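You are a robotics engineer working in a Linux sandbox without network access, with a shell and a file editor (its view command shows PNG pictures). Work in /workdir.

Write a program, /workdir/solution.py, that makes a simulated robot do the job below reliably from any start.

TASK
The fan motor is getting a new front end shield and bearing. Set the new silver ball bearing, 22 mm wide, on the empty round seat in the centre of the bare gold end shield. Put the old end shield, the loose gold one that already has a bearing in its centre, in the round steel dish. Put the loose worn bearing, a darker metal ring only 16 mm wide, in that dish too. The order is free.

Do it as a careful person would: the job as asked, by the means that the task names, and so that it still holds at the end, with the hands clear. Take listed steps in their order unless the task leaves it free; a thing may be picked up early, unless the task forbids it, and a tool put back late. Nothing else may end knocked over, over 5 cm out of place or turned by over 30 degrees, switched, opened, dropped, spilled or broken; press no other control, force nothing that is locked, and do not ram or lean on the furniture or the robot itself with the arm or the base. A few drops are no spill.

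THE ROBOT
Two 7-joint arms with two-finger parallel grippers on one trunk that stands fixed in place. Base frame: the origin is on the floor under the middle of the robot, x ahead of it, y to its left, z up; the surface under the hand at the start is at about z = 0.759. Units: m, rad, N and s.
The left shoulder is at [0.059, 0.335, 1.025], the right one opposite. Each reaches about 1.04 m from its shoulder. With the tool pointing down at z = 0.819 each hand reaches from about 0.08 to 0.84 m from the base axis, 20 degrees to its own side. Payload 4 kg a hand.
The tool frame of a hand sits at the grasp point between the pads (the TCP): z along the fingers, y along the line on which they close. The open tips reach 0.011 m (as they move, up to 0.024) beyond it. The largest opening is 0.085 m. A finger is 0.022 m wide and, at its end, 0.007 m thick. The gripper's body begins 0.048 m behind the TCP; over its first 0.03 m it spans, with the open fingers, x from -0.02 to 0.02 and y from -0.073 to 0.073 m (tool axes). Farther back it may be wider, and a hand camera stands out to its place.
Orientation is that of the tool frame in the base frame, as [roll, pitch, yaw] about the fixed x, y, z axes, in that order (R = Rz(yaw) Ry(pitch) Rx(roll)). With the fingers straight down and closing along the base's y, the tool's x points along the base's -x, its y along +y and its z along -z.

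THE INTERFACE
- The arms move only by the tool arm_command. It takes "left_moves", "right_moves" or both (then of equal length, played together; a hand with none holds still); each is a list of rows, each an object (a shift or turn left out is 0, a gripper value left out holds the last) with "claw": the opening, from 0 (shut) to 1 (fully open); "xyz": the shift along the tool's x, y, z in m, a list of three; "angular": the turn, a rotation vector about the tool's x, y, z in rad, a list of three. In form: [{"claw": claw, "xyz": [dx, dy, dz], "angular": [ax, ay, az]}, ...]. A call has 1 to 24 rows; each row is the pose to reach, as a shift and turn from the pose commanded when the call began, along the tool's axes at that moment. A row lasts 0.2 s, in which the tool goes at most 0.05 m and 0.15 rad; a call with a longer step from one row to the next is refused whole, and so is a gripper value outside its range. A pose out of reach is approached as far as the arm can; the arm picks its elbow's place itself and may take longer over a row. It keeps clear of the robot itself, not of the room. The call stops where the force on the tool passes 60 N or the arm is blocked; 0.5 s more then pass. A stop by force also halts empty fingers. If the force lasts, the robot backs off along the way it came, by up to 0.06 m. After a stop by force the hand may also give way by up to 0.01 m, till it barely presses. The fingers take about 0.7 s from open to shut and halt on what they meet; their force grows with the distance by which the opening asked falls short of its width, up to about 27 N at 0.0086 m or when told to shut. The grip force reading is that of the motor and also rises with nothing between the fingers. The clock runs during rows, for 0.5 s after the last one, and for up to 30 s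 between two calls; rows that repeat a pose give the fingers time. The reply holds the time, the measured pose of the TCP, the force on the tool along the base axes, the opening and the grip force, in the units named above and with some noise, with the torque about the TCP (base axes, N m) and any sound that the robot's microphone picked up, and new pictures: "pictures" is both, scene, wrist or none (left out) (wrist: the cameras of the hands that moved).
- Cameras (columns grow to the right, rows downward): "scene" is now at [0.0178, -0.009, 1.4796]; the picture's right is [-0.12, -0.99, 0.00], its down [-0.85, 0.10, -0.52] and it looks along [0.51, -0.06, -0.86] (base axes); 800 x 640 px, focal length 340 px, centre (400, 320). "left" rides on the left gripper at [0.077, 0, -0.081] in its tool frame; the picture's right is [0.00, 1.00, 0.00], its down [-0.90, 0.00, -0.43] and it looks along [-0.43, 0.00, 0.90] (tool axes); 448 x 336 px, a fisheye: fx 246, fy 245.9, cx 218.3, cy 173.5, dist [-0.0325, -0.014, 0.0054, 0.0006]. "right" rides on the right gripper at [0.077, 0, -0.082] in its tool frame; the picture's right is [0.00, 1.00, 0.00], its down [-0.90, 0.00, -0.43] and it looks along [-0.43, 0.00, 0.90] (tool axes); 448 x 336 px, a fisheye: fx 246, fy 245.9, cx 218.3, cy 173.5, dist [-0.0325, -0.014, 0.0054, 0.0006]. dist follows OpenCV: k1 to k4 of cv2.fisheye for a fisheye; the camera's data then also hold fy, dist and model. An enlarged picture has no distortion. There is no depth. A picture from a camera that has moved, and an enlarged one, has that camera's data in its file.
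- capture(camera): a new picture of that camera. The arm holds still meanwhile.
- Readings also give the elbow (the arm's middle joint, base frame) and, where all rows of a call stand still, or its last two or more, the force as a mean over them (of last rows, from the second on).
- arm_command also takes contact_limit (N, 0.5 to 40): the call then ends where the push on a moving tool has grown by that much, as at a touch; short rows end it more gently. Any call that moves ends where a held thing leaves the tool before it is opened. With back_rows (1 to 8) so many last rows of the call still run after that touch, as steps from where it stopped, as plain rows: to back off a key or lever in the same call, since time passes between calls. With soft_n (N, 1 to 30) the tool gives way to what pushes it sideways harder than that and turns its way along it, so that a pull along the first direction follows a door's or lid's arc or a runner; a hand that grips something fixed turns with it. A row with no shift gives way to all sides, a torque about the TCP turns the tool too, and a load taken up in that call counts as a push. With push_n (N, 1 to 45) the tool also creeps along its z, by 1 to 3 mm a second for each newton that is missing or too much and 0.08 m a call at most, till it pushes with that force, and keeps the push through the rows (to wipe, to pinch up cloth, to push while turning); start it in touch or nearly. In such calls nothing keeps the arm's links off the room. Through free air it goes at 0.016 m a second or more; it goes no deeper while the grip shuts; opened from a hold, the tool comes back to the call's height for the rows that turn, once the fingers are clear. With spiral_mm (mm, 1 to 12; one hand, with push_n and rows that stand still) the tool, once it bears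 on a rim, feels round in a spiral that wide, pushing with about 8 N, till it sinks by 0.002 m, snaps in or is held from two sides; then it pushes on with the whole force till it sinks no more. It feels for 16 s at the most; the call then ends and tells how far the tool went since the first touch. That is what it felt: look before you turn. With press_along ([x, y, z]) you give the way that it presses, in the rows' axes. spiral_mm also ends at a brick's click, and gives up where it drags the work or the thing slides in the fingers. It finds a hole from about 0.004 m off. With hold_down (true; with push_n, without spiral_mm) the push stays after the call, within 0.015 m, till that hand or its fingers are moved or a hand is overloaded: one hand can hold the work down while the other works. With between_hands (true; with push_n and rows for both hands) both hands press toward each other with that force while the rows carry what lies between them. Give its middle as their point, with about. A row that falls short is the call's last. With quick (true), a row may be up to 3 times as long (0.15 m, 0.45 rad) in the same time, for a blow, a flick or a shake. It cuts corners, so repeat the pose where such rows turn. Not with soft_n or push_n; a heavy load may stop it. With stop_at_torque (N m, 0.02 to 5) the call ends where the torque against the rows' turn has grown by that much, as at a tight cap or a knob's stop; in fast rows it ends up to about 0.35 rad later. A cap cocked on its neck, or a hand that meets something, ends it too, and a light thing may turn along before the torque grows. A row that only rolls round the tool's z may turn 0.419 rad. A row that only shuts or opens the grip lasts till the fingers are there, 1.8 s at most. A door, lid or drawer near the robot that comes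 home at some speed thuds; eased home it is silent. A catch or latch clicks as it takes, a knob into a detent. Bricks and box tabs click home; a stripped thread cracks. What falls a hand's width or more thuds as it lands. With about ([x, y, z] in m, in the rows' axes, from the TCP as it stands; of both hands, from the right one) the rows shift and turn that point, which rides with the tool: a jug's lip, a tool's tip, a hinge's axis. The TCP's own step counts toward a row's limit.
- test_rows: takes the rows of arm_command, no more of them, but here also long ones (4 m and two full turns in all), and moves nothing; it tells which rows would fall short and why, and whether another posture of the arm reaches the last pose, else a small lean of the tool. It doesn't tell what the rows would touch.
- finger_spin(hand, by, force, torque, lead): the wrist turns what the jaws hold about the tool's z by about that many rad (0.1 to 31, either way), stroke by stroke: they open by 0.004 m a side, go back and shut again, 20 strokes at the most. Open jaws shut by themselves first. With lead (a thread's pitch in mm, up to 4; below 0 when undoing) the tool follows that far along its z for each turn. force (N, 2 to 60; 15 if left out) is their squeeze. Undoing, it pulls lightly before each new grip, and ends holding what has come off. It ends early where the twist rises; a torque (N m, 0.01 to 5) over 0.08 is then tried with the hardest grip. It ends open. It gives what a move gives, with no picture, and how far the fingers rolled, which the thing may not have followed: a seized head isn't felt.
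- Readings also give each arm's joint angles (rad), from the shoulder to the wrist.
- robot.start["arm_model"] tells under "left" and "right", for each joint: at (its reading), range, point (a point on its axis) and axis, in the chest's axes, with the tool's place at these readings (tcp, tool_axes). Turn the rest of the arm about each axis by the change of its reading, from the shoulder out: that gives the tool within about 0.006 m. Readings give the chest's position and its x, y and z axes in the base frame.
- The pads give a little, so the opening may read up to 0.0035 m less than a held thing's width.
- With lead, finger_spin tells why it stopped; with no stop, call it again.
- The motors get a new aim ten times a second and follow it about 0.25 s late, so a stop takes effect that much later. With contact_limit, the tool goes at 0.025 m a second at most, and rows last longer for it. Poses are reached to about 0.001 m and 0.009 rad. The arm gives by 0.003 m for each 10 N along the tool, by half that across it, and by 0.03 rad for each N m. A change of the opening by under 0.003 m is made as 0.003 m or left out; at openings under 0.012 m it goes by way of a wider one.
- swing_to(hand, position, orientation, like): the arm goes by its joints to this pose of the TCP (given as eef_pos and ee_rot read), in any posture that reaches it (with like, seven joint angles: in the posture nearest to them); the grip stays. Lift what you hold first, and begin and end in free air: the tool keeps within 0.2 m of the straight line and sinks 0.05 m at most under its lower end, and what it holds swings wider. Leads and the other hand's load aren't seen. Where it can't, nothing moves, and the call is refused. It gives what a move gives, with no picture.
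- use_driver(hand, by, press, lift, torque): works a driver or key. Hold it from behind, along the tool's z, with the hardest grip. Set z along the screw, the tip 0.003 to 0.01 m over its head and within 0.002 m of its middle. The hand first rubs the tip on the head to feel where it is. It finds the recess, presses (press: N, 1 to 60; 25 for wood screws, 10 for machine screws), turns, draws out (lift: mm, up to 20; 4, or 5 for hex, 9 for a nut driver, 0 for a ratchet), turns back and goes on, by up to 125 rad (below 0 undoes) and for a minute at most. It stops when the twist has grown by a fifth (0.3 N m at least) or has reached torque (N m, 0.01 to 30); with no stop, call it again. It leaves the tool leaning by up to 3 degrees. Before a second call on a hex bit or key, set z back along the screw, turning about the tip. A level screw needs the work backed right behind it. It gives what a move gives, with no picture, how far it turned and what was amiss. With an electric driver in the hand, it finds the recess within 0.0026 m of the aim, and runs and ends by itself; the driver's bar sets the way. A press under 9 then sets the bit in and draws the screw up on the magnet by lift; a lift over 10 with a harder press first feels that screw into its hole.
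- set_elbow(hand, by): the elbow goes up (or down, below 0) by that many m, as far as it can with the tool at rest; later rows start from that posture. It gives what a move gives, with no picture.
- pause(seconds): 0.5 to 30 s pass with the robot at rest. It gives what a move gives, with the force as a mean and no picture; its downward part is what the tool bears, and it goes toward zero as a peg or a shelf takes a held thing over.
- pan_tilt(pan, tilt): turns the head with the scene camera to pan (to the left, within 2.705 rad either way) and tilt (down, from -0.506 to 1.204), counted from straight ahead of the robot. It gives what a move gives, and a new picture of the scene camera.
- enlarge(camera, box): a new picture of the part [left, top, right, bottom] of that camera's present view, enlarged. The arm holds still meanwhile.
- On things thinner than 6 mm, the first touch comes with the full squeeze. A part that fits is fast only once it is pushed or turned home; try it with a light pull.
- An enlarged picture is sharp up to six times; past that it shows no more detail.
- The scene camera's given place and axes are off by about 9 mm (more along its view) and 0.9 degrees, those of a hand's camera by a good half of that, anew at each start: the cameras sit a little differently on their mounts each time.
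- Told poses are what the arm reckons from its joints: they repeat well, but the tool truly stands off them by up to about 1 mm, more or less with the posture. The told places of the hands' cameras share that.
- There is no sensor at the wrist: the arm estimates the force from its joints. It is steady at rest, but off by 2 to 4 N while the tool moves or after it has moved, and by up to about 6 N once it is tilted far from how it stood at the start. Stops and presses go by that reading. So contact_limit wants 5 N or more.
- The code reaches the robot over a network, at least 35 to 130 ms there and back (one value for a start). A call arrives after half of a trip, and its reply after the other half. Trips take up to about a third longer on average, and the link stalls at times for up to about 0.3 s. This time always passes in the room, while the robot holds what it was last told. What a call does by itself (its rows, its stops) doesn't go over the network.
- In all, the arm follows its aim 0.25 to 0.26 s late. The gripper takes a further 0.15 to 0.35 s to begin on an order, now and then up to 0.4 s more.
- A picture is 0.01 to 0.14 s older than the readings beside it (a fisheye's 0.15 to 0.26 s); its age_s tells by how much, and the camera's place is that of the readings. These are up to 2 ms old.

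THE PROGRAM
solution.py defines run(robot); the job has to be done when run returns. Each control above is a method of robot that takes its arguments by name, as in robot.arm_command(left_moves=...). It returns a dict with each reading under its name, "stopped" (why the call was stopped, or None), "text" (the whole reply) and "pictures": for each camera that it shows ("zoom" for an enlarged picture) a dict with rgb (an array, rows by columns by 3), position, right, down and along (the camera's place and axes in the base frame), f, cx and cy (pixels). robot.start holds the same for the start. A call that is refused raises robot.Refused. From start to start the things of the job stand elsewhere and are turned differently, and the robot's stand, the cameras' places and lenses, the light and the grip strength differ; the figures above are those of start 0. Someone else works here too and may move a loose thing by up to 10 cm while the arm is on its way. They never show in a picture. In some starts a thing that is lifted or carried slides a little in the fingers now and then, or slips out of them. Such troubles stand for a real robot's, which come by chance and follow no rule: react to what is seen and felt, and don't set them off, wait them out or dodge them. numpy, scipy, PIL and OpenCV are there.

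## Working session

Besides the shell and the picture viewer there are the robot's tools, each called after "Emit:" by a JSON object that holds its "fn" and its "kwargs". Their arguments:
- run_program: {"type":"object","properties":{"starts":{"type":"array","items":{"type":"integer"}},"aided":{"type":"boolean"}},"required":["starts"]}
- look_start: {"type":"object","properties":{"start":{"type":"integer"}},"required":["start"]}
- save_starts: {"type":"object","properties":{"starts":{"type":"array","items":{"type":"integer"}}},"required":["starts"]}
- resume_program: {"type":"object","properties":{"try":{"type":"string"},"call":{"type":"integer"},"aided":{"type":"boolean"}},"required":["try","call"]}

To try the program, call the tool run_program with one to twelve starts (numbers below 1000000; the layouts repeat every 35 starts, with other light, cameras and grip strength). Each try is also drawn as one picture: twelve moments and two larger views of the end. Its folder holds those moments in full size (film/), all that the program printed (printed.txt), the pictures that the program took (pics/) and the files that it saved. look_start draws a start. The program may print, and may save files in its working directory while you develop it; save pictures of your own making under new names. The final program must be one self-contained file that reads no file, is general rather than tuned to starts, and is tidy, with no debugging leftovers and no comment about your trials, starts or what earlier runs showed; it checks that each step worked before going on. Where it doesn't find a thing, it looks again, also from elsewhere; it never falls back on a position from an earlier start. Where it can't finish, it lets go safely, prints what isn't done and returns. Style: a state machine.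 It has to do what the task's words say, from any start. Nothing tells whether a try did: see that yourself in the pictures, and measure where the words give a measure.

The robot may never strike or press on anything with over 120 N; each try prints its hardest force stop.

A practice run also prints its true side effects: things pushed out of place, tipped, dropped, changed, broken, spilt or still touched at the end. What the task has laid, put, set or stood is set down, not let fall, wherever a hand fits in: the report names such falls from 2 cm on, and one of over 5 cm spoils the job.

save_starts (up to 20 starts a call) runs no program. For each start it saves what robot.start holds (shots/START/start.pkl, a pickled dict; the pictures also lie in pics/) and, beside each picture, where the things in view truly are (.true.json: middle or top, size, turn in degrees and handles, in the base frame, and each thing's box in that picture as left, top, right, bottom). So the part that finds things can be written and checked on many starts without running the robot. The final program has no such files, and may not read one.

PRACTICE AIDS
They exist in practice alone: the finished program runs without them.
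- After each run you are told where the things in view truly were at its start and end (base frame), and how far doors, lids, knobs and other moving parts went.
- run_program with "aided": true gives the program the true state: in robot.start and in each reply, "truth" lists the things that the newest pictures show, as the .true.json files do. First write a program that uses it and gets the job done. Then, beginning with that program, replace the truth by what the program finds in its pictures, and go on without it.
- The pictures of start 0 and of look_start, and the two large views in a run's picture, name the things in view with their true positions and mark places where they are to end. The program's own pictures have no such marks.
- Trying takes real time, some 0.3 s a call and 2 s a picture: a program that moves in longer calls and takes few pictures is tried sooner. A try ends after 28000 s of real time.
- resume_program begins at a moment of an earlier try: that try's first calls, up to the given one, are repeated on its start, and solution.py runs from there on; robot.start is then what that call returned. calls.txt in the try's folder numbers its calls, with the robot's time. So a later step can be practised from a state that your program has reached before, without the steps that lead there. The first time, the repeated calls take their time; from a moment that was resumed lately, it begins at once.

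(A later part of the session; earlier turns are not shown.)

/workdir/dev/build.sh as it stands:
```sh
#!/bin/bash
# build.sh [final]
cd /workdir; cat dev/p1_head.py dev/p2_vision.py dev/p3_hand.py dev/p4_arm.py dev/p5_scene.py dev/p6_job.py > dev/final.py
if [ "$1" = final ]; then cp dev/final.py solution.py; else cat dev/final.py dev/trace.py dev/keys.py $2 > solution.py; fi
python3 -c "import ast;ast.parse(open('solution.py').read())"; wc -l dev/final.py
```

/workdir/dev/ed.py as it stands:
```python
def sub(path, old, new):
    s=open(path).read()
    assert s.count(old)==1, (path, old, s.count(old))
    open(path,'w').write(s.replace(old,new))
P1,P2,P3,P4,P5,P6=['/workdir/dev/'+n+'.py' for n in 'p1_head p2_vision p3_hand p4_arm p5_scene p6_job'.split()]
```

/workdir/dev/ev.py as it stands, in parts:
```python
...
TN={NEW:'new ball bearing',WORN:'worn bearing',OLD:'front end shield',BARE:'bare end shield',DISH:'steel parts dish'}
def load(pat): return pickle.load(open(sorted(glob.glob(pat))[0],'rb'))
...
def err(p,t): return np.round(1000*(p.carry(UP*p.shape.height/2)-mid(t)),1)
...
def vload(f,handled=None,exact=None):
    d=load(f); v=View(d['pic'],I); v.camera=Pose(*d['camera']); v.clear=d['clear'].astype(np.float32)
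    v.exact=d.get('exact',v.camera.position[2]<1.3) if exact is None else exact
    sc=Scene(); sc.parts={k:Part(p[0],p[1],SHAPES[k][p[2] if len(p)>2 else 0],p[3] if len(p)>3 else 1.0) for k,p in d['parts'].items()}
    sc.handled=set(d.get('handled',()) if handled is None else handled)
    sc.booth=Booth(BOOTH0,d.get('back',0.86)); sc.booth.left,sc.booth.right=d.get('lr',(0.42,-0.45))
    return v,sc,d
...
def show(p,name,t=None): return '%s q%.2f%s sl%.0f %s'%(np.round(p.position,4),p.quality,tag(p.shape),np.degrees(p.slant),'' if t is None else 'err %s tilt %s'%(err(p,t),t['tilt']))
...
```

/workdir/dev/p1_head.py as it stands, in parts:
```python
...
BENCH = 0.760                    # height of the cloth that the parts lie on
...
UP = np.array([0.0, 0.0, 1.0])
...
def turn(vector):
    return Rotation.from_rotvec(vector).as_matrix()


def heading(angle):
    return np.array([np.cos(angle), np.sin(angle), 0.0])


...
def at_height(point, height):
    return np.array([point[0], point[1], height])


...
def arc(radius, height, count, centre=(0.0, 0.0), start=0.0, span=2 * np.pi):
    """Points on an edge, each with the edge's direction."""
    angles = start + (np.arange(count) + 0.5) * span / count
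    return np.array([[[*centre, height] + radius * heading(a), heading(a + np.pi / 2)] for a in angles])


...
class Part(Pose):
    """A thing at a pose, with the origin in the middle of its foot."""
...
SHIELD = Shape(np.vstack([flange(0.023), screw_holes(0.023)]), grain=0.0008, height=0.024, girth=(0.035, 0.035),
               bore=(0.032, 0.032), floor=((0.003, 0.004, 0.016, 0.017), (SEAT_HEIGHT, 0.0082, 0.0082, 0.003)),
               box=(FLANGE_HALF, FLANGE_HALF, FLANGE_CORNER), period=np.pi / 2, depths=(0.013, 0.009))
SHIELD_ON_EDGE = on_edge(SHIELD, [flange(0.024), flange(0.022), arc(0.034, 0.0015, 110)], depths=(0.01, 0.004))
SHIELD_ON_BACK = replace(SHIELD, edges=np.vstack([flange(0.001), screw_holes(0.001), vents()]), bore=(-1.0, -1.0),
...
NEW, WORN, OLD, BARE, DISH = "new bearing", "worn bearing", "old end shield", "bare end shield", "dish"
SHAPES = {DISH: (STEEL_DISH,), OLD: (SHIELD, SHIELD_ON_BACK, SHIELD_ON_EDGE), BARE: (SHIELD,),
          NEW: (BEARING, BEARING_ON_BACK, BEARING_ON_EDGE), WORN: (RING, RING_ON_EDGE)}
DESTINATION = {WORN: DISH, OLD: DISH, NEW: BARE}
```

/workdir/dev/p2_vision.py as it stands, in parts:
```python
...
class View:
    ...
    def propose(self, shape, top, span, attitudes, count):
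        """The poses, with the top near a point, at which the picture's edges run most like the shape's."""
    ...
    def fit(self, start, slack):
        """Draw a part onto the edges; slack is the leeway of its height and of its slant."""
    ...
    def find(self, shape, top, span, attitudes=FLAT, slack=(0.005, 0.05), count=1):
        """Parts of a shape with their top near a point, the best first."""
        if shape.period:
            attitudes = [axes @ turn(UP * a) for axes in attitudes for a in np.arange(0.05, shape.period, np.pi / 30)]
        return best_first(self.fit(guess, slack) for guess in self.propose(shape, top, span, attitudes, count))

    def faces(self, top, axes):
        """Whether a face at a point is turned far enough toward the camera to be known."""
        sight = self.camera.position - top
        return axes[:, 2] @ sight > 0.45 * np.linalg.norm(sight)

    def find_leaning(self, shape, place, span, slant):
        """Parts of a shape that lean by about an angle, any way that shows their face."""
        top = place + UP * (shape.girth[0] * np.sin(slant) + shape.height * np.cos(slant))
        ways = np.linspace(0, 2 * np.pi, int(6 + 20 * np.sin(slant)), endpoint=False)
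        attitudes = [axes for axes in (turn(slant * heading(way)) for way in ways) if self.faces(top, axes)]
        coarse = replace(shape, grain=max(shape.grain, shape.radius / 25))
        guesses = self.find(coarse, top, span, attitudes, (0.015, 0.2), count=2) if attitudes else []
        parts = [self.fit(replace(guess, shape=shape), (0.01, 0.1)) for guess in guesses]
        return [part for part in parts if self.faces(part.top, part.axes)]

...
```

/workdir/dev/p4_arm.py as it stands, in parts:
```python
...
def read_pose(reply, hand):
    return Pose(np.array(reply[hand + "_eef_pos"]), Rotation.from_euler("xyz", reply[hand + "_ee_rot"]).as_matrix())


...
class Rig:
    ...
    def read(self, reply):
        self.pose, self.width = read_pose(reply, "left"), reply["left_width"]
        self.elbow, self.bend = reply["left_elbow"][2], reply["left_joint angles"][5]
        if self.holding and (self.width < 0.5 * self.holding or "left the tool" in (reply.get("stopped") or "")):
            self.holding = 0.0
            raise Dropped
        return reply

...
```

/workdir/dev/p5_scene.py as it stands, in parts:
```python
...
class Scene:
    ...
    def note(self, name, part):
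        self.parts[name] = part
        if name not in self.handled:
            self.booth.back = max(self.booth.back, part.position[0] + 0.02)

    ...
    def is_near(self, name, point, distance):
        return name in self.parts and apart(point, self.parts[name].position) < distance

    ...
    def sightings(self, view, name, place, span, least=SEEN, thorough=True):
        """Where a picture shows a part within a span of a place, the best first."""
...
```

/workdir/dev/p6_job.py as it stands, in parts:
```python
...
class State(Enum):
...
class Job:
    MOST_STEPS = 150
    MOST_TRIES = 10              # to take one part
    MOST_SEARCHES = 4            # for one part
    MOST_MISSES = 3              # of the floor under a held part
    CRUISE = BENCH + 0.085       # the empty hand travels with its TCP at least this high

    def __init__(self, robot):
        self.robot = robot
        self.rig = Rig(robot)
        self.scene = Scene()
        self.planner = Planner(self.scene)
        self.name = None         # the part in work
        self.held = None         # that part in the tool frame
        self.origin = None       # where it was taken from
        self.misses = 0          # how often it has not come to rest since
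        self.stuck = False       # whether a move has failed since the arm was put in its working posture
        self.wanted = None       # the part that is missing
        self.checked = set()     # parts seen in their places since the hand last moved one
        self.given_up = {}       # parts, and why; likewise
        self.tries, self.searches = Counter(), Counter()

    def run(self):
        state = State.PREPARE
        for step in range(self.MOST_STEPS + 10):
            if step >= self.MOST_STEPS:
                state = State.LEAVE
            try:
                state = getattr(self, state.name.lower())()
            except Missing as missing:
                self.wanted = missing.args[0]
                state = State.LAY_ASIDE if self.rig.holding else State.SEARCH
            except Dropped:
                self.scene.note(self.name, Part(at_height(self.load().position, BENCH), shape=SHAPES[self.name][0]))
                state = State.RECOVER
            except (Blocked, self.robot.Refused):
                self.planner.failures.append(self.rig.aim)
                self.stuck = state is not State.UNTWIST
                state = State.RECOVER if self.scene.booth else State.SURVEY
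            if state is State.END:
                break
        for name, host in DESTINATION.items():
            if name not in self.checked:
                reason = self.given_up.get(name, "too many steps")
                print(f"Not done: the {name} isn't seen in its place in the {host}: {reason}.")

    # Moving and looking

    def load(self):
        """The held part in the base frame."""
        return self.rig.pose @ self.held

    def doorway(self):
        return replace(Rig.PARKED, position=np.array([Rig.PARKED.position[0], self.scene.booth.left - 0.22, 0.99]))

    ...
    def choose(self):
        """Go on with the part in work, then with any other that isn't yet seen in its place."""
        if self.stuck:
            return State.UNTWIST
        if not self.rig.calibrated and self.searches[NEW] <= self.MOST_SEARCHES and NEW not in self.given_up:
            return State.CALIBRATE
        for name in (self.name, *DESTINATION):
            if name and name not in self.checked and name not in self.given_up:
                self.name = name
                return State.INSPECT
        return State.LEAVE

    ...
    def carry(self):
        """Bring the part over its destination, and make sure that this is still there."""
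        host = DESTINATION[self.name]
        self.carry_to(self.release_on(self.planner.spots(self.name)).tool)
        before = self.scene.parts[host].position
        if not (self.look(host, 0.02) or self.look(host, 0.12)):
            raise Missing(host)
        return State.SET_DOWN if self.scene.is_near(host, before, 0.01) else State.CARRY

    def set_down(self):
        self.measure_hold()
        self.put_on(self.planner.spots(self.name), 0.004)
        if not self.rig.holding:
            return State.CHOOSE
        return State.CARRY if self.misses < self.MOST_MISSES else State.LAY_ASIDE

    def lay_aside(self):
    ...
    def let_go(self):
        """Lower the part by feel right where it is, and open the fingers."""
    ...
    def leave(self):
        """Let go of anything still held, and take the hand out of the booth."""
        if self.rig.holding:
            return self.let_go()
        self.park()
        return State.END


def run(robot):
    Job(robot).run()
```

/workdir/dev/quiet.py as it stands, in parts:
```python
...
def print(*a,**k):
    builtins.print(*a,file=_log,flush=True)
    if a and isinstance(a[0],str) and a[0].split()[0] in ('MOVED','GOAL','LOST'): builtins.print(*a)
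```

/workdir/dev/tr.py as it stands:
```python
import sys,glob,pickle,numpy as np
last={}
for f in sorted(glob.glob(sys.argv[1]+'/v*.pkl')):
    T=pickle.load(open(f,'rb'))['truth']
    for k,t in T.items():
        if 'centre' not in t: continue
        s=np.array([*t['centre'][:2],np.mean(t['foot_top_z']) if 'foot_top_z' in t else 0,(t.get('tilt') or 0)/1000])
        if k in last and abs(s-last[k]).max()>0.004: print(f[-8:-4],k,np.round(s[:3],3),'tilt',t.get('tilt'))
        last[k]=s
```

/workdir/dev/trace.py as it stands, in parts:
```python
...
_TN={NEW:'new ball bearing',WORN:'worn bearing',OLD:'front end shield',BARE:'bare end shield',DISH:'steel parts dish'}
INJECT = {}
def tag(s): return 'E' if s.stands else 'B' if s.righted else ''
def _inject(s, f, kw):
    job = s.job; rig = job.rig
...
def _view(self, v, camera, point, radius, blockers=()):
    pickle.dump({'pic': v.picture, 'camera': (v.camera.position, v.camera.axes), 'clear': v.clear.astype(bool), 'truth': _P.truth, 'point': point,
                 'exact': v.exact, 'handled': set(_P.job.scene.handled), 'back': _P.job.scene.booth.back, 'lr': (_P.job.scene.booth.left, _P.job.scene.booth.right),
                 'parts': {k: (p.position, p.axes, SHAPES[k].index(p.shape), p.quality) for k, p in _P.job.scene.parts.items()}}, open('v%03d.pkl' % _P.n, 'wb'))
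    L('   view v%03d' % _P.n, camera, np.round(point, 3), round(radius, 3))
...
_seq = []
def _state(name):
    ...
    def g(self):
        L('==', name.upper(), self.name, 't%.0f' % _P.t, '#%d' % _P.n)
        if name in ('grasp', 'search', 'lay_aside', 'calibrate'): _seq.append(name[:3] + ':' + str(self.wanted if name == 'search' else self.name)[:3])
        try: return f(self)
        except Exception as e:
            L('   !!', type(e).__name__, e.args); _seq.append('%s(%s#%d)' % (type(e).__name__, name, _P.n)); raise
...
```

```bash
cd /workdir && python3 - <<'E'
exec(open('dev/ed.py').read())
sub(P4,'''        self.pose, self.width = read_pose(reply, "left"), reply["left_width"]
        self.elbow, self.bend = reply["left_elbow"][2], reply["left_joint angles"][5]
''','''        self.pose, self.width, self.elbow = read_pose(reply, "left"), reply["left_width"], reply["left_elbow"][2]
''')
s=open(P6).read()
a=s.index('    def run(self):'); b=s.index('    # Moving and looking')
s=s[:a]+'''    def run(self):
        state = State.PREPARE
        while state is not State.END and self.steps < 2 * self.MOST_STEPS:
            self.steps += 1
            state = self.step(state)
        for name, host in DESTINATION.items():
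            if name not in self.checked:
                reason = self.given_up.get(name, "too many steps")
                print(f"Not done: the {name} isn't seen in its place in the {host}: {reason}.")

    def step(self, state):
        """Run a state, and tell which one follows."""
        try:
            return getattr(self, state.name.lower())()
        except Missing as missing:
            self.wanted = missing.args[0]
            return State.LAY_ASIDE if self.rig.holding else State.SEARCH
        except Dropped:
            self.scene.note(self.name, Part(at_height(self.load().position, BENCH), shape=SHAPES[self.name][0]))
            return State.RECOVER
        except (Blocked, self.robot.Refused):
            if self.scene.booth is None:
                return State.SURVEY
            self.planner.failures.append(self.rig.aim)
            self.stuck = state is not State.UNTWIST
            return State.RECOVER

'''+s[b:]
open(P6,'w').write(s)
sub(P6,'''        self.name = None         # the part in work
''','''        self.steps = 0
        self.name = None         # the part in work
''')
sub(P6,'''            return State.UNTWIST
''','''            return State.UNTWIST
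        if self.steps > self.MOST_STEPS:
            return State.LEAVE
''')
sub(P6,'''        """Let go of anything still held, and take the hand out of the booth."""
        if self.rig.holding:
            return self.let_go()
''','''        """Take the hand out of the booth."""
''')
sub(P6,'''        host = DESTINATION[self.name]
        self.carry_to''','''        if self.misses >= self.MOST_MISSES:
            return State.LAY_ASIDE
        host = DESTINATION[self.name]
        self.carry_to''')
sub(P6,'''        return State.SET_DOWN if self.scene.is_near(host, before, 0.01) else State.CARRY
''','''        if self.scene.is_near(host, before, 0.01):
            return State.SET_DOWN
        self.misses += 1
        return State.CARRY
''')
sub(P6,'''        if not self.rig.holding:
            return State.CHOOSE
        return State.CARRY if self.misses < self.MOST_MISSES else State.LAY_ASIDE
''','''        return State.CARRY if self.rig.holding else State.CHOOSE
''')
sub(P6,'# how often it has not come to rest since','# how often setting it down has failed since')
sub(P6,'MOST_MISSES = 3              # of the floor under a held part','MOST_MISSES = 3              # in setting a part down at its destination')
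E
dev/build.sh dev
cat > dev/e14.py <<'E'
exec(open('/workdir/dev/ev.py').read())
cv2.setNumThreads(1)
lo=int(sys.argv[1]); _C=cv2.Canny
cv2.Canny=lambda gx,gy,a,b,**k:_C(gx,gy,lo,int(lo*8/3),**k)
for k in (76,79,99,108,117,123,171):
    v,sc,d=vload('runs/015_start12/v%03d.pkl'%k); t=d['truth'][TN[OLD]]; sc.parts.pop(OLD,None)
    t0=time.time(); seen=sc.sightings(v,OLD,at_height(d['point'],BENCH),0.07,least=0.4)
    print(lo,k,'%.0fs'%(time.time()-t0),[show(p,OLD,t) for p in seen[:2]],flush=True)
E
python3 dev/e14.py 15 > /tmp/a.txt & python3 dev/e14.py 8; wait; cat /tmp/a.txt
```

```text
1397 dev/final.py
8 76 10s ['[ 0.757  -0.1432  0.774 ] q0.46E sl0 err [ -3.  -56.2  14.5] tilt 57']
8 79 10s []
8 99 14s ['[ 0.7683 -0.1117  0.76  ] q0.43E sl0 err [  8.3 -24.7   0.5] tilt 57']
8 108 13s ['[ 0.6789 -0.1522  0.774 ] q0.44E sl0 err [-81.1 -65.2  14.5] tilt 57']
8 117 10s ['[ 0.6316 -0.1791  0.76  ] q0.52E sl0 err [-128.4  -92.1    0.5] tilt 57']
8 123 10s ['[ 0.6333 -0.2642  0.76  ] q0.51E sl0 err [-126.7 -177.2    0.5] tilt 57', '[ 0.6328 -0.3136  0.76  ] q0.44E sl0 err [-127.2 -226.6    0.5] tilt 57']
8 171 11s []
15 76 11s ['[ 0.757  -0.1432  0.774 ] q0.46E sl0 err [ -3.  -56.2  14.5] tilt 57']
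15 79 11s ['[ 0.7514 -0.1658  0.774 ] q0.41E sl0 err [ -8.6 -78.8  14.5] tilt 57']
15 99 13s ['[ 0.7683 -0.1117  0.76  ] q0.43E sl0 err [  8.3 -24.7   0.5] tilt 57']
15 108 12s ['[ 0.6789 -0.1522  0.774 ] q0.44E sl0 err [-81.1 -65.2  14.5] tilt 57']
15 117 13s []
15 123 13s ['[ 0.6333 -0.2642  0.76  ] q0.51E sl0 err [-126.7 -177.2    0.5] tilt 57']
15 171 9s []
```

```bash
cd /workdir && cat > dev/e15.py <<'E'
exec(open('/workdir/dev/ev.py').read())
cv2.setNumThreads(1)
lo=int(sys.argv[1]); _C=cv2.Canny
cv2.Canny=lambda gx,gy,a,b,**k:_C(gx,gy,lo,int(lo*8/3),**k)
for extra in (0,1):
  for k in (76,79):
    v,sc,d=vload('runs/015_start12/v%03d.pkl'%k); t=d['truth'][TN[OLD]]
    shape=SHIELD; slant=1.0
    for rise in (0.0,0.008):
        top=at_height(d['point'],BENCH+rise)+UP*(0.035*np.sin(slant)+0.024*np.cos(slant))
        ways=np.linspace(0,2*np.pi,int(6+20*np.sin(slant)),endpoint=False)
        att=[a for a in (turn(slant*heading(w)) for w in ways) if v.faces(top,a)]
        coarse=replace(shape,grain=shape.radius/25,edges=np.vstack([shape.edges,arc(0.033,0.024,60)]) if extra else shape.edges)
        att=[a@turn(UP*y) for a in att for y in np.arange(0.05,np.pi/2,np.pi/30)]
        g=v.propose(coarse,top,0.07,att,8)
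        r=[v.fit(replace(v.fit(p,(0.015,0.2)),shape=shape),(0.01,0.1)) for p in g]
        print(lo,extra,k,rise,len(att),['%.2f/%.0f'%(p.quality,np.linalg.norm(err(p,t))) for p in r],flush=True)
E
python3 dev/e15.py 15 > /tmp/a.txt & python3 dev/e15.py 8; wait; cat /tmp/a.txt
```

```text
8 0 76 0.0 330 ['0.33/66', '0.27/61', '0.35/14', '0.24/74', '0.30/37', '0.04/56', '0.16/78', '0.23/66']
8 0 76 0.008 330 ['0.35/67', '0.25/68', '0.28/13', '0.29/62', '0.11/57', '0.15/74', '0.22/77', '0.12/72']
8 0 79 0.0 330 ['0.34/31', '0.26/83', '0.27/69', '0.33/76', '0.37/15', '0.28/64', '0.22/38', '0.14/60']
8 0 79 0.008 330 ['0.32/76', '0.24/61', '0.24/80', '0.33/30', '0.27/4', '0.25/59', '0.11/80', '0.15/87']
8 1 76 0.0 330 ['0.30/18', '0.27/66', '0.31/68', '0.08/57', '0.16/75', '0.14/38', '0.20/86', '0.22/64']
8 1 76 0.008 330 ['0.31/64', '0.46/1', '0.28/56', '0.26/74', '0.16/74', '0.19/75', '0.16/73', '0.11/54']
8 1 79 0.0 330 ['0.48/2', '0.31/69', '0.30/76', '0.16/76', '0.23/62', '0.29/34', '0.21/63', '0.23/26']
8 1 79 0.008 330 ['0.25/73', '0.26/61', '0.35/16', '0.17/73', '0.31/32', '0.23/83', '0.18/74', '0.14/53']
15 0 76 0.0 330 ['0.35/14', '0.33/66', '0.34/61', '0.24/74', '0.23/53', '0.23/66', '0.15/75', '0.27/33']
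15 0 76 0.008 330 ['0.28/67', '0.25/68', '0.29/62', '0.48/1', '0.24/77', '0.12/72', '0.17/68', '0.21/39']
15 0 79 0.0 330 ['0.34/31', '0.33/76', '0.27/69', '0.37/15', '0.26/83', '0.23/54', '0.22/38', '0.26/85']
15 0 79 0.008 330 ['0.32/76', '0.24/61', '0.24/80', '0.33/30', '0.25/59', '0.27/12', '0.15/87', '0.17/82']
15 1 76 0.0 330 ['0.30/18', '0.28/67', '0.25/60', '0.24/68', '0.15/75', '0.29/65', '0.25/23', '0.19/86']
15 1 76 0.008 330 ['0.27/67', '0.31/57', '0.46/1', '0.25/69', '0.17/75', '0.17/81', '0.14/71', '0.20/36']
15 1 79 0.0 330 ['0.48/2', '0.31/69', '0.28/56', '0.30/76', '0.15/78', '0.38/37', '0.25/79', '0.23/16']
15 1 79 0.008 330 ['0.28/71', '0.24/55', '0.35/16', '0.20/74', '0.21/75', '0.32/30', '0.15/71', '0.15/60']
```

```bash
cd /workdir && python3 - <<'E'
exec(open('dev/ed.py').read())
sub(P2,'''        coarse = replace(shape, grain=max(shape.grain, shape.radius / 25))
        guesses = self.find(coarse, top, span, attitudes, (0.015, 0.2), count=2) if attitudes else []
        parts = [self.fit(replace(guess, shape=shape), (0.01, 0.1)) for guess in guesses]
''','''        coarse = LEANING_SHIELD if shape is SHIELD else replace(shape, grain=max(shape.grain, shape.radius / 25))
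        guesses = self.find(coarse, top, span, attitudes, (0.015, 0.2), count=3) if attitudes else []
        parts = [part for guess in guesses for part in self.find(shape, guess.top, 0.003, (guess.axes,), (0.01, 0.1))]
''')
sub(P1,'''SHIELD_ON_EDGE = on_edge''','''LEANING_SHIELD = replace(SHIELD, edges=np.vstack([SHIELD.edges, arc(0.033, 0.024, 60)]), grain=0.0018)
SHIELD_ON_EDGE = on_edge''')
E
dev/build.sh dev; sed -i 's/for k in (76,79,99,108,117,123,171)/for k in (76,79,99)/' dev/e14.py; python3 dev/e14.py 15; python3 dev/e9.py 0 > /tmp/a.txt & python3 dev/e9.py 1 | cut -c1-230; wait; cut -c1-230 /tmp/a.txt
```

```text
1398 dev/final.py
15 76 11s ['[ 0.7563 -0.0951  0.7848] q0.69 sl56 err [ 0.2  1.  -3. ] tilt 57', '[ 0.757  -0.1432  0.774 ] q0.46E sl0 err [ -3.  -56.2  14.5] tilt 57']
15 79 11s ['[ 0.7514 -0.1658  0.774 ] q0.41E sl0 err [ -8.6 -78.8  14.5] tilt 57']
15 99 13s ['[ 0.7683 -0.1117  0.76  ] q0.43E sl0 err [  8.3 -24.7   0.5] tilt 57']
011_start11 142 old end shield span 0.090 16s: [ 0.5951 -0.0873  0.76  ] q0.49E sl0 err [ 58.1 -55.3  23. ] tilt 180
      inplace False plan cost 58.1 w 0.024 open 0.039 [ 0.5951 -0.087   0.8273] tilt 13 az -91 1s
011_start11 157 old end shield span 0.090 17s: NOT SEEN tilt 180
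011_start11 173 old end shield span 0.065 2s: [ 0.5373 -0.0326  0.76  ] q0.91B sl0 err [ 0.3 -0.6 -0. ] tilt 180
      inplace False plan cost 9.6 w 0.070 open 0.085 [ 0.5394 -0.0316  0.7828] tilt -25 az 25 0s
011_start11 234 new bearing span 0.025 2s: [0.589 0.099 0.76 ] q0.77B sl0 err [-1. -0.  0.] tilt 180
      inplace False plan cost 14.8 w 0.022 open 0.036 [0.5905 0.0948 0.7873] tilt -29 az -70 2s
011_start11 256 new bearing span 0.025 0s: [0.5995 0.0997 0.76  ] q0.91B sl0 err [-0.5 -0.3  0. ] tilt 180
      inplace False plan cost 15.3 w 0.022 open 0.036 [0.6004 0.0941 0.787 ] tilt -25 az -81 2s
011_start12 247 new bearing span 0.025 0s: [0.6992 0.0619 0.7839] q0.93 sl0 err [-0.8 -0.1 -0.1] tilt 0
      inplace False plan cost 3.0 w 0.022 open 0.036 [0.6984 0.0622 0.8103] tilt 2 az -23 2s
011_start13 64 old end shield span 0.025 1s: [ 0.666  -0.1227  0.8017] q0.88 sl1 err [ 0.9  0.3 -0.3] tilt 0
      inplace False plan cost 0.7 w 0.070 open 0.085 [ 0.6631 -0.1204  0.8285] tilt 13 az -41 1s
011_start13 172 new bearing span 0.025 2s: [0.5989 0.0496 0.7658] q0.90 sl15 err [ 0.   0.5 -0.3] tilt 15 || [0.5968 0.0336 0.7701] q0.50B sl7 err [ -2.1 -16.8   4.1] tilt 15
      inplace False plan cost 15.0 w 0.022 open 0.036 [0.6027 0.0565 0.7923] tilt 11 az -1 5s
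012_start32 115 new bearing span 0.025 0s: [0.6573 0.0974 0.7672] q1.00 sl0 err [ 1.3  0.4 -0.8] tilt 3
      inplace False plan cost 10.1 w 0.022 open 0.036 [0.6577 0.0972 0.7936] tilt -1 az -22 2s
012_start32 128 new bearing span 0.025 2s: NOT SEEN tilt 3
011_start11 42 worn bearing span 0.025 0s: [ 0.665  -0.1687  0.76  ] q0.91 sl0 err [-1.  -0.7  0. ] tilt 180
      inplace False plan cost 96.6 w 0.016 open 0.030 [ 0.6666 -0.1556  0.784 ] tilt 33 az -97 7s
011_start11 154 old end shield span 0.042 2s: [ 0.5372 -0.0327  0.76  ] q0.91B sl0 err [ 0.2 -0.7 -0. ] tilt 180
      inplace False plan cost 9.6 w 0.070 open 0.085 [ 0.5393 -0.0317  0.7828] tilt -25 az 26 1s
011_start11 170 old end shield span 0.090 16s: NOT SEEN tilt 180
011_start11 230 new bearing span 0.039 0s: [0.5892 0.0986 0.76  ] q0.90B sl0 err [-0.8 -0.4  0. ] tilt 180
      inplace False plan cost 14.9 w 0.022 open 0.036 [0.5907 0.0945 0.7873] tilt -29 az -70 3s
011_start11 247 new bearing span 0.026 0s: [0.5995 0.0993 0.76  ] q0.99B sl0 err [-0.5 -0.7  0. ] tilt 180
      inplace False plan cost 15.3 w 0.022 open 0.036 [0.6004 0.0938 0.787 ] tilt -25 az -81 1s
011_start12 66 old end shield span 0.052 2s: [ 0.7926 -0.077   0.76  ] q0.84 sl0 err [-0.4  0.  -0. ] tilt 0
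      inplace False plan cost 20.3 w 0.005 open 0.023 [ 0.8077 -0.0467  0.7983] tilt 30 az -39 1s
011_start13 61 old end shield span 0.025 8s: [ 0.6656 -0.1225  0.8022] q0.73 sl0 err [0.6 0.4 0.2] tilt 0
      inplace False plan cost 0.7 w 0.070 open 0.085 [ 0.6629 -0.1203  0.8289] tilt 13 az -41 0s
011_start13 168 new bearing span 0.025 1s: [0.5997 0.051  0.7612] q0.81 sl5 err [ 0.7  1.3 -4.8] tilt 15
      inplace False plan cost 54.5 w 0.022 open 0.036 [0.6002 0.0534 0.7896] tilt -1 az -5 8s
011_start18 62 old end shield span 0.025 11s: [ 0.7229 -0.1475  0.7786] q0.77 sl8 err [ 0.6 -0.  -1.1] tilt 10
      inplace False plan cost 17.3 w 0.005 open 0.023 [ 0.7027 -0.1684  0.817 ] tilt 24 az -32 1s
012_start32 119 new bearing span 0.025 1s: [0.6569 0.0979 0.7679] q1.00 sl3 err [ 1.1  0.9 -0.1] tilt 3
      inplace False plan cost 8.9 w 0.022 open 0.036 [0.6573 0.098  0.7943] tilt -1 az -22 3s
```

```bash
cd /workdir && python3 - <<'E'
exec(open('dev/ed.py').read())
T='dev/trace.py'
sub(T,"SHAPES[k].index(p.shape), p.quality)","SHAPES[k].index(p.shape) if p.shape in SHAPES[k] else 0, p.quality)")
sub(T,"INJECT = {}\n","INJECT = {}\nFAKE = {}\n")
sub(T,"        try: return f(self)\n","""        if name == 'grasp' and FAKE.get(_P.key, {}).get(self.name):
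            FAKE[_P.key][self.name] -= 1; p = self.scene.parts[self.name]; _seq.append('[fake]')
            if p.shape.stands: self.scene.parts[self.name] = replace(p, axes=p.axes @ turn(UP * np.pi))
            else: self.scene.parts[self.name] = replace(p, shape=replace(p.shape, righted=SHAPES[self.name][-1]))
        try: return f(self)
""")
sub(T,"_seq.append(name[:3] + ':' + str(self.wanted if name == 'search' else self.name)[:3])","_seq.append(name[:3] + ':' + str(self.wanted if name == 'search' else self.name)[:3] + (tag(self.scene.parts[self.name].shape) if name == 'grasp' else ''))")
sub(T,"if name in ('grasp', 'search', 'lay_aside', 'calibrate')","if name in ('grasp', 'search', 'lay_aside', 'calibrate', 'untwist', 'let_go')")
E
cat > dev/inj.py <<'E'
INJECT = {12: {OLD: [0.092]}, 13: {OLD: [0.058]}}
FAKE = {22: {NEW: 2}, 7: {WORN: 1, OLD: 2}}
E
dev/build.sh dev dev/inj.py
```

```text
1398 dev/final.py
```

Emit:
{"fn": "run_program", "kwargs": {"starts": [22,7,12,13], "aided": true}}

```text
start 22: the program ran to its end; ended at 788 s after 383 calls; force stops 0; side effects: none; picture: runs/016_start22/film.png
truly, at the start (base frame, m): steel parts dish middle [0.645, -0.227, 0.781], turned -96.0 degrees; front end shield middle [0.79, 0.051, 0.772], turned -38.0 degrees; dish top [0.645, -0.227, 0.774], turned -96.0 degrees; new ball bearing middle [0.67, 0.141, 0.763], turned -66.0 degrees; bearing seat top [0.645, 0.03, 0.767], turned -90.0 degrees; bare end shield middle [0.645, 0.03, 0.772], turned -90.0 degrees; plain yoke clamp middle [0.718, -0.071, 0.763], turned 22.0 degrees
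truly, at the end (base frame, m): worn bearing middle [0.674, -0.253, 0.777], turned -111.0 degrees; steel parts dish middle [0.645, -0.227, 0.781], turned -96.0 degrees; front end shield middle [0.637, -0.22, 0.786], turned -134.0 degrees; dish top [0.645, -0.227, 0.774], turned -96.0 degrees; new ball bearing middle [0.48, -0.017, 0.77], turned -62.0 degrees; bearing seat top [0.645, 0.03, 0.767], turned -90.0 degrees
truly, parts that move: right front guard clip turns from 0 (shut) to 90 (open) degrees: 90 at the start, 90 to 90 on the way, 90 at the end; rotor shaft turns from 0 (shut) to 360 (open) degrees: 0 at the start, 0 to 0 on the way, 0 at the end
Not done: the new bearing isn't seen in its place in the bare end shield: it could not be taken or would not stay.
cal:Non gra:wor gra:old lay:old gra:old gra:new [fake] lay:new Missing(inspect#171) sea:new gra:newE [fake] lay:new gra:newE gra:newE lay:new gra:newB lay:new Missing(inspect#259) sea:new gra:newE lay:new gra:newB lay:new gra:newE lay:new gra:newE lay:new gra:newB lay:new t788 seat off 170.9

start 7: the program ran to its end; ended at 480 s after 216 calls; force stops 0; side effects: none; picture: runs/016_start7/film.png
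truly, at the start (base frame, m): worn bearing middle [0.712, 0.208, 0.763], turned -171.0 degrees; steel parts dish middle [0.615, -0.12, 0.781], turned -90.0 degrees; front end shield middle [0.74, 0.101, 0.772], turned -38.0 degrees; dish top [0.615, -0.12, 0.774], turned -90.0 degrees; new ball bearing middle [0.562, 0.184, 0.763], turned -12.0 degrees; bearing seat top [0.572, 0.084, 0.767], turned 30.0 degrees; bare end shield middle [0.572, 0.084, 0.772], turned 30.0 degrees; left front guard clip middle [0.748, 0.292, 0.838], turned to 90.0 degrees (shut 0.0, open 90.0); motor cover middle [0.814, 0.236, 0.865], turned -3.0 degrees; plain yoke clamp middle [0.668, -0.021, 0.763], turned 22.0 degrees; motor cowl middle [0.85, 0.206, 0.815], turned -95.0 degrees; right front guard clip middle [0.854, 0.122, 0.815], turned to 90.0 degrees (shut 0.0, open 90.0)
truly, at the end (base frame, m): worn bearing middle [0.645, -0.144, 0.777], turned 67.0 degrees; steel parts dish middle [0.615, -0.12, 0.781], turned -90.0 degrees; front end shield middle [0.607, -0.113, 0.786], turned -39.0 degrees; dish top [0.615, -0.12, 0.774], turned -90.0 degrees; new ball bearing middle [0.572, 0.084, 0.771], turned -21.0 degrees; bearing seat top [0.572, 0.084, 0.767], turned 30.0 degrees; meter switch middle [0.616, -0.51, 0.782], turned to 0.0 degrees (shut 0.0, open 90.0); left front guard clip middle [0.748, 0.292, 0.838], turned to 90.0 degrees (shut 0.0, open 90.0)
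truly, parts that move: left front guard clip turns from 0 (shut) to 90 (open) degrees: 90 at the start, 90 to 90 on the way, 90 at the end; right front guard clip turns from 0 (shut) to 90 (open) degrees: 90 at the start, 90 to 90 on the way, 90 at the end; meter switch turns from 0 (shut) to 90 (open) degrees: 0 at the start, 0 to 0 on the way, 0 at the end; rotor shaft turns from 0 (shut) to 360 (open) degrees: 0 at the start, 0 to 0 on the way, 0 at the end
cal:Non gra:wor [fake] gra:wor gra:old [fake] lay:old gra:oldE [fake] lay:old gra:oldB lay:old gra:oldE lay:old gra:old gra:new t480 seat off 0.2

start 12: the program ran to its end; ended at 478 s after 249 calls; force stops 0; side effects: clamp was pushed out of place; clamp screw was pushed out of place; picture: runs/016_start12/film.png
truly, at the start (base frame, m): steel parts dish middle [0.715, -0.17, 0.781], turned -90.0 degrees; front end shield middle [0.84, 0.051, 0.772], turned -38.0 degrees; dish top [0.715, -0.17, 0.774], turned -90.0 degrees; new ball bearing middle [0.71, 0.13, 0.763], turned -90.0 degrees; bearing seat top [0.695, 0.03, 0.767], turned -90.0 degrees
truly, at the end (base frame, m): worn bearing middle [0.739, -0.189, 0.777], turned -62.0 degrees; steel parts dish middle [0.715, -0.17, 0.781], turned -90.0 degrees; front end shield middle [0.701, -0.159, 0.786], turned 142.0 degrees; dish top [0.715, -0.17, 0.774], turned -90.0 degrees; new ball bearing middle [0.695, 0.03, 0.771], turned -23.0 degrees; bearing seat top [0.695, 0.03, 0.767], turned -90.0 degrees
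truly, parts that move: right front guard clip turns from 0 (shut) to 90 (open) degrees: 90 at the start, 90 to 90 on the way, 90 at the end; rotor shaft turns from 0 (shut) to 360 (open) degrees: 0 at the start, 0 to 0 on the way, 0 at the end
cal:Non gra:wor gra:old [inj 0.092] Dropped(carry#70) gra:oldB lay:old gra:oldB lay:old gra:oldE lay:old gra:old Dropped(grasp#138) gra:old Dropped(grasp#152) gra:old gra:new Dropped(carry#201) gra:new t478 seat off 0.2

start 13: the program ran to its end; ended at 232 s after 121 calls; force stops 0; side effects: none; picture: runs/016_start13/film.png
truly, at the start (base frame, m): worn bearing middle [0.727, 0.142, 0.763], turned -90.0 degrees; steel parts dish middle [0.615, -0.17, 0.781], turned -90.0 degrees; front end shield middle [0.74, 0.051, 0.772], turned -38.0 degrees; dish top [0.615, -0.17, 0.774], turned -90.0 degrees; new ball bearing middle [0.609, 0.112, 0.763], turned -168.0 degrees; bearing seat top [0.595, 0.03, 0.767], turned -90.0 degrees; plain yoke clamp middle [0.668, -0.071, 0.763], turned 22.0 degrees; steel-bushed yoke clamp middle [0.732, -0.304, 0.763], turned -40.0 degrees; bare end shield middle [0.595, 0.03, 0.772], turned -90.0 degrees; cross-head screwdriver middle [0.805, -0.222, 0.771], turned 43.0 degrees; left front guard clip middle [0.748, 0.242, 0.838], turned to 90.0 degrees (shut 0.0, open 90.0); green motor lead middle [0.816, -0.154, 0.768]; base cap middle [0.826, -0.271, 0.764], turned -90.0 degrees; meter switch middle [0.616, -0.56, 0.782], turned to 0.0 degrees (shut 0.0, open 90.0)
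truly, at the end (base frame, m): worn bearing middle [0.644, -0.195, 0.777], turned -148.0 degrees; steel parts dish middle [0.615, -0.17, 0.781], turned -90.0 degrees; front end shield middle [0.619, -0.148, 0.786], turned -36.0 degrees; dish top [0.615, -0.17, 0.774], turned -90.0 degrees; new ball bearing middle [0.595, 0.03, 0.771], turned -175.0 degrees; bearing seat top [0.595, 0.03, 0.767], turned -90.0 degrees; meter switch middle [0.616, -0.56, 0.782], turned to 0.0 degrees (shut 0.0, open 90.0)
truly, parts that move: left front guard clip turns from 0 (shut) to 90 (open) degrees: 90 at the start, 90 to 90 on the way, 90 at the end; meter switch turns from 0 (shut) to 90 (open) degrees: 0 at the start, 0 to 0 on the way, 0 at the end; right front guard clip turns from 0 (shut) to 90 (open) degrees: 90 at the start, 90 to 90 on the way, 90 at the end; rotor shaft turns from 0 (shut) to 360 (open) degrees: 0 at the start, 0 to 0 on the way, 0 at the end
cal:Non gra:wor gra:old [inj 0.058] Dropped(carry#65) gra:new t232 seat off 0.1
```

```bash
cd /workdir && cat > dev/lg.sh <<'E'
#!/bin/bash
# lg.sh run from to  (call numbers)
awk -v a=$2 -v b=$3 '{ if (match($0,/#[0-9]+/)) n=substr($0,RSTART+1,RLENGTH-1)+0; if (n>=a && n<=b) print }' /workdir/runs/$1/log.txt | sed 's/stopped in row/STOP/; s/(left hand): the force on the tool changed.*//; s/  */ /g' | grep -v "^== CHOOSE" | cut -c1-190
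E
chmod +x dev/lg.sh; dev/lg.sh 016_start22 62 100; echo; dev/lg.sh 016_start7 26 42; python3 dev/tr.py runs/016_start12 | head -30
```

```text
 #62 t127.6 arm 5 [0.7864 0.0544 0.8429] rot [-0.64 -0.66] w 0.0691 f [-1. 1. -2.] q6 0.42 el [0.42 0.33 1.24] 
== CARRY old end shield t128 #62
 release plan old end shield cost 2.7 open 0.080 [ 0.6335 -0.2159 0.801 ] tilt 37 az -44
 #63 t132.0 arm 18 [ 0.633 -0.2152 0.8419] rot [-0.64 -0.76] w 0.0691 f [ 1. 2. -2.] q6 0.37 el [0.34 0.13 1.26] 
 view v065 left [ 0.646 -0.228 0.802] 0.094
 see dish [ 0.6471 -0.2276 0.76 ] q0.85 sl0 err [ 2.1 -0.6 0. ] tilt 0
== SET_DOWN old end shield t133 #65
 view v067 left [ 0.637 -0.219 0.839] 0.057
 hold [-11.6 -0. 25. ] q0.00 slant 0.3 err [ 1.1 -1. 8.6] tilt 6
 release plan old end shield cost 2.4 open 0.080 [ 0.6344 -0.2154 0.801 ] tilt 37 az -44
 #68 t135.8 arm 1 [ 0.6337 -0.2163 0.8415] rot [-0.64 -0.77] w 0.0691 f [ 0. 2. -1.] q6 0.39 el [0.34 0.13 1.26] 
 #69 t137.8 arm 7 8 [ 0.6356 -0.2154 0.8096] rot [-0.64 -0.76] w 0.0691 f [ 1. 0. -0.] q6 0.31 el [0.35 0.12 1.24] 
 #70 t138.5 arm 1 [ 0.6343 -0.2147 0.8091] rot [-0.64 -0.77] w 0.0691 f [ 0. 1. -0.] q6 0.32 el [0.35 0.12 1.24] 
 #71 t139.3 arm 1 [ 0.6343 -0.2161 0.8093] rot [-0.64 -0.76] w 0.0691 f [ 1. 0. -0.] q6 0.31 el [0.35 0.12 1.24] 
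 #72 t140.0 arm 1 [ 0.6342 -0.215 0.8092] rot [-0.64 -0.76] w 0.0691 f [ 1. -0. 1.] q6 0.31 el [0.35 0.12 1.24] 
 #73 t141.5 arm 11 6 [ 0.6348 -0.2145 0.8084] rot [-0.64 -0.76] w 0.0691 f [-0. 1. 0.] q6 0.31 el [0.35 0.12 1.24] STOP 5 
 #74 t142.7 arm 3 [ 0.6345 -0.2152 0.8422] rot [-0.64 -0.76] w 0.0691 f [ 0. 1. -1.] q6 0.38 el [0.35 0.13 1.26] 
== CARRY old end shield t143 #74
 release plan old end shield cost 5.8 open 0.080 [ 0.6293 -0.2106 0.801 ] tilt 37 az -44
 #75 t143.4 arm 1 [ 0.6292 -0.2106 0.8415] rot [-0.63 -0.77] w 0.0691 f [ 1. 1. -1.] q6 0.37 el [0.34 0.13 1.26] 
 view v077 left [ 0.647 -0.228 0.802] 0.094
 see dish [ 0.647 -0.2275 0.76 ] q0.96 sl0 err [ 2. -0.5 0. ] tilt 0
== SET_DOWN old end shield t144 #77
 view v079 left [ 0.634 -0.214 0.838] 0.057
 hold [-11.6 -0. 25. ] q0.00 slant 0.4 err [ 2.6 -2.4 7.1] tilt 0
 release plan old end shield cost 5.8 open 0.080 [ 0.6292 -0.2105 0.801 ] tilt 37 az -44
 #80 t146.9 arm 1 [ 0.6298 -0.2103 0.842 ] rot [-0.64 -0.76] w 0.0691 f [ 1. 1. -1.] q6 0.36 el [0.34 0.13 1.26] 
 #81 t148.9 arm 7 8 [ 0.6287 -0.2109 0.8086] rot [-0.64 -0.76] w 0.0691 f [ 0. 1. -0.] q6 0.29 el [0.35 0.12 1.25] 
 #82 t149.6 arm 1 [ 0.6287 -0.2099 0.8095] rot [-0.64 -0.76] w 0.0691 f [ 0. 1. -0.] q6 0.29 el [0.35 0.12 1.25] 
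 #83 t150.3 arm 1 [ 0.63 -0.2097 0.8095] rot [-0.63 -0.77] w 0.0691 f [0. 2. 0.] q6 0.30 el [0.35 0.12 1.25] 
 #84 t151.1 arm 1 [ 0.6286 -0.2109 0.8088] rot [-0.65 -0.77] w 0.0691 f [-0. 0. 0.] q6 0.28 el [0.34 0.11 1.25] 
 #85 t152.6 arm 10 6 [ 0.6297 -0.2116 0.8083] rot [-0.65 -0.76] w 0.0691 f [-0. 0. 1.] q6 0.27 el [0.35 0.12 1.25] STOP 5 
 #86 t153.7 arm 3 [ 0.6292 -0.2107 0.8423] rot [-0.64 -0.77] w 0.0691 f [ 1. 1. -2.] q6 0.35 el [0.34 0.13 1.26] 
== CARRY old end shield t154 #86
 release plan old end shield cost 7.2 open 0.080 [ 0.6394 -0.2116 0.801 ] tilt 37 az -61
 #87 t154.9 arm 3 [ 0.6394 -0.2124 0.8422] rot [-0.65 -1.05] w 0.0691 f [ 0. 2. -1.] q6 0.46 el [0.4 0.19 1.23] 
 view v089 left [ 0.647 -0.228 0.802] 0.094
 see dish [ 0.6472 -0.2282 0.76 ] q0.87 sl0 err [ 2.2 -1.2 0. ] tilt 0
== SET_DOWN old end shield t156 #89
 view v091 left [ 0.642 -0.217 0.839] 0.057
 hold [-11.6 -0. 25. ] q0.00 slant 0.4 err [ 2.1 -2.3 7.6] tilt 0
 release plan old end shield cost 6.4 open 0.080 [ 0.6396 -0.2123 0.801 ] tilt 37 az -61
 #92 t158.5 arm 1 [ 0.6399 -0.2123 0.8426] rot [-0.64 -1.05] w 0.0691 f [ 0. 2. -1.] q6 0.48 el [0.4 0.19 1.23] 
 #93 t160.5 arm 7 8 [ 0.6397 -0.2117 0.8085] rot [-0.64 -1.06] w 0.0691 f [-0. 2. 0.] q6 0.42 el [0.41 0.19 1.21] 
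 #94 t161.2 arm 1 [ 0.64 -0.2116 0.8096] rot [-0.64 -1.05] w 0.0691 f [-0. 2. -1.] q6 0.41 el [0.41 0.19 1.21] 
 #95 t161.9 arm 1 [ 0.6387 -0.2126 0.8085] rot [-0.64 -1.06] w 0.0691 f [-0. 1. 0.] q6 0.42 el [0.41 0.18 1.21] 
 #96 t162.8 arm 1 [ 0.6396 -0.2125 0.8088] rot [-0.64 -1.06] w 0.0691 f [-0. 2. -1.] q6 0.41 el [0.41 0.18 1.21] 
 #97 t164.3 arm 10 6 [ 0.64 -0.2125 0.8085] rot [-0.64 -1.06] w 0.0691 f [-0. 2. -1.] q6 0.41 el [0.41 0.18 1.21] STOP 4 
 #98 t165.4 arm 3 [ 0.6398 -0.2117 0.8415] rot [-0.64 -1.06] w 0.0691 f [-0. 1. -2.] q6 0.46 el [0.4 0.19 1.23] 
== CARRY old end shield t165 #98
== LAY_ASIDE old end shield t165 #98
 release plan old end shield cost 16.8 open 0.080 [ 0.4801 -0.0086 0.787 ] tilt 37 az -91
 #99 t169.2 arm 15 [ 0.4798 -0.0088 0.8427] rot [-0.64 -1.59] w 0.0688 f [-1. 1. -1.] q6 0.48 el [0.4 0.44 1.24] 
 #100 t171.7 arm 10 8 [ 0.4814 -0.0087 0.7951] rot [-0.64 -1.6 ] w 0.0688 f [-0. 1. -1.] q6 0.37 el [0.42 0.43 1.22] 

== GRASP worn bearing t78 #27
 grasp plan worn bearing w 0.016 cost 16.6 open 0.030 [0.6992 0.1968 0.7819] tilt 61 az 43
 #28 t83.7 arm 13 [0.6895 0.1878 0.8336] rot [-1.06 0.75] w 0.03 f [-2. -2. 4.] q6 0.50 el [ 0.21 -0.05 1.12] 
 #30 t89.5 arm 8 8 [0.6893 0.1876 0.7938] rot [-1.06 0.75] w 0.03 f [-1. -1. 5.] q6 0.88 el [0.33 0.06 1.21] 
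 #31 t91.3 arm 6 8 [0.6987 0.1969 0.7822] rot [-1.06 0.75] w 0.03 f [-1. -1. 4.] q6 0.86 el [0.34 0.07 1.2 ] 
 #32 t93.2 arm 3 [0.6986 0.1969 0.7821] rot [-1.06 0.75] w 0.0 f [-1. -1. 3.] q6 0.86 el [0.34 0.07 1.2 ] 
 #33 t95.0 arm 3 [0.6986 0.1969 0.7821] rot [-1.06 0.75] w 0.03 f [-1. -1. 4.] q6 0.86 el [0.34 0.07 1.2 ] 
 #34 t96.8 arm 5 [0.6896 0.1873 0.8347] rot [-1.06 0.76] w 0.03 f [ 0. -1. 3.] q6 0.91 el [0.32 0.08 1.24] 
== INSPECT worn bearing t97 #34
 #35 t101.4 arm 20 [ 0.589 -0.0976 0.925 ] rot [-0.45 -0.68] w 0.0851 f [-1. 2. 0.] q6 0.76 el [0.35 0.24 1.32] 
 view v037 left [ 0.616 -0.119 0.802] 0.114
 see dish [ 0.616 -0.1192 0.76 ] q0.96 sl0 err [1. 0.8 0. ] tilt 0
 #38 t106.3 arm 15 [0.6731 0.2161 0.8609] rot [-0.5 -0.2] w 0.0851 f [-2. 0. 2.] q6 0.36 el [0.33 0.36 1.35] 
 view v040 left [0.712 0.208 0.766] 0.048
 see worn bearing [0.7228 0.2216 0.76 ] q0.92 sl0 err [-0.2 0.6 0. ] tilt 0
== GRASP worn bearing t108 #40
 grasp plan worn bearing w 0.016 cost 10.3 open 0.030 [0.7164 0.2214 0.787 ] tilt 33 az 2
 #41 t112.4 arm 5 [0.7095 0.221 0.8385] rot [-0.58 0.03] w 0.0296 f [-0. 2. 1.] q6 0.23 el [0.34 0.28 1.33] 
 #42 t114.7 arm 8 8 [0.7076 0.2213 0.7982] rot [-0.58 0.02] w 0.0296 f [-0. 2. 2.] q6 0.11 el [0.36 0.24 1.31] 
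 view v044 left [0.723 0.222 0.766] 0.02
 see worn bearing [0.7233 0.2218 0.76 ] q0.88 sl0 err [0.3 0.8 0. ] tilt 0
v024 motor screw [ 0.769 -0.053  0.762] tilt 87
v040 worn bearing [ 0.744 -0.193  0.817] tilt 2
v051 worn bearing [ 0.739 -0.189  0.777] tilt 0
v059 motor screw [0.944 0.054 0.762] tilt 87
v074 front end shield [ 0.767 -0.024  0.774] tilt 177
v074 plain yoke clamp [ 0.786 -0.097  0.764] tilt 0
v077 long self-tapping screw [ 0.704 -0.028  0.763] tilt 84
v077 motor screw [ 0.775 -0.048  0.762] tilt 86
v091 front end shield [0.5   0.026 0.771] tilt 180
v110 front end shield [0.5   0.026 0.794] tilt 87
v128 front end shield [0.498 0.025 0.771] tilt 0
v142 front end shield [0.501 0.018 0.771] tilt 0
v156 front end shield [0.506 0.017 0.771] tilt 0
v169 front end shield [ 0.701 -0.158  0.826] tilt 1
v179 front end shield [ 0.701 -0.159  0.786] tilt 0
v205 new ball bearing [0.692 0.078 0.764] tilt 0
v220 new ball bearing [0.694 0.03  0.8  ] tilt 1
v233 new ball bearing [0.695 0.03  0.77 ] tilt 0
```

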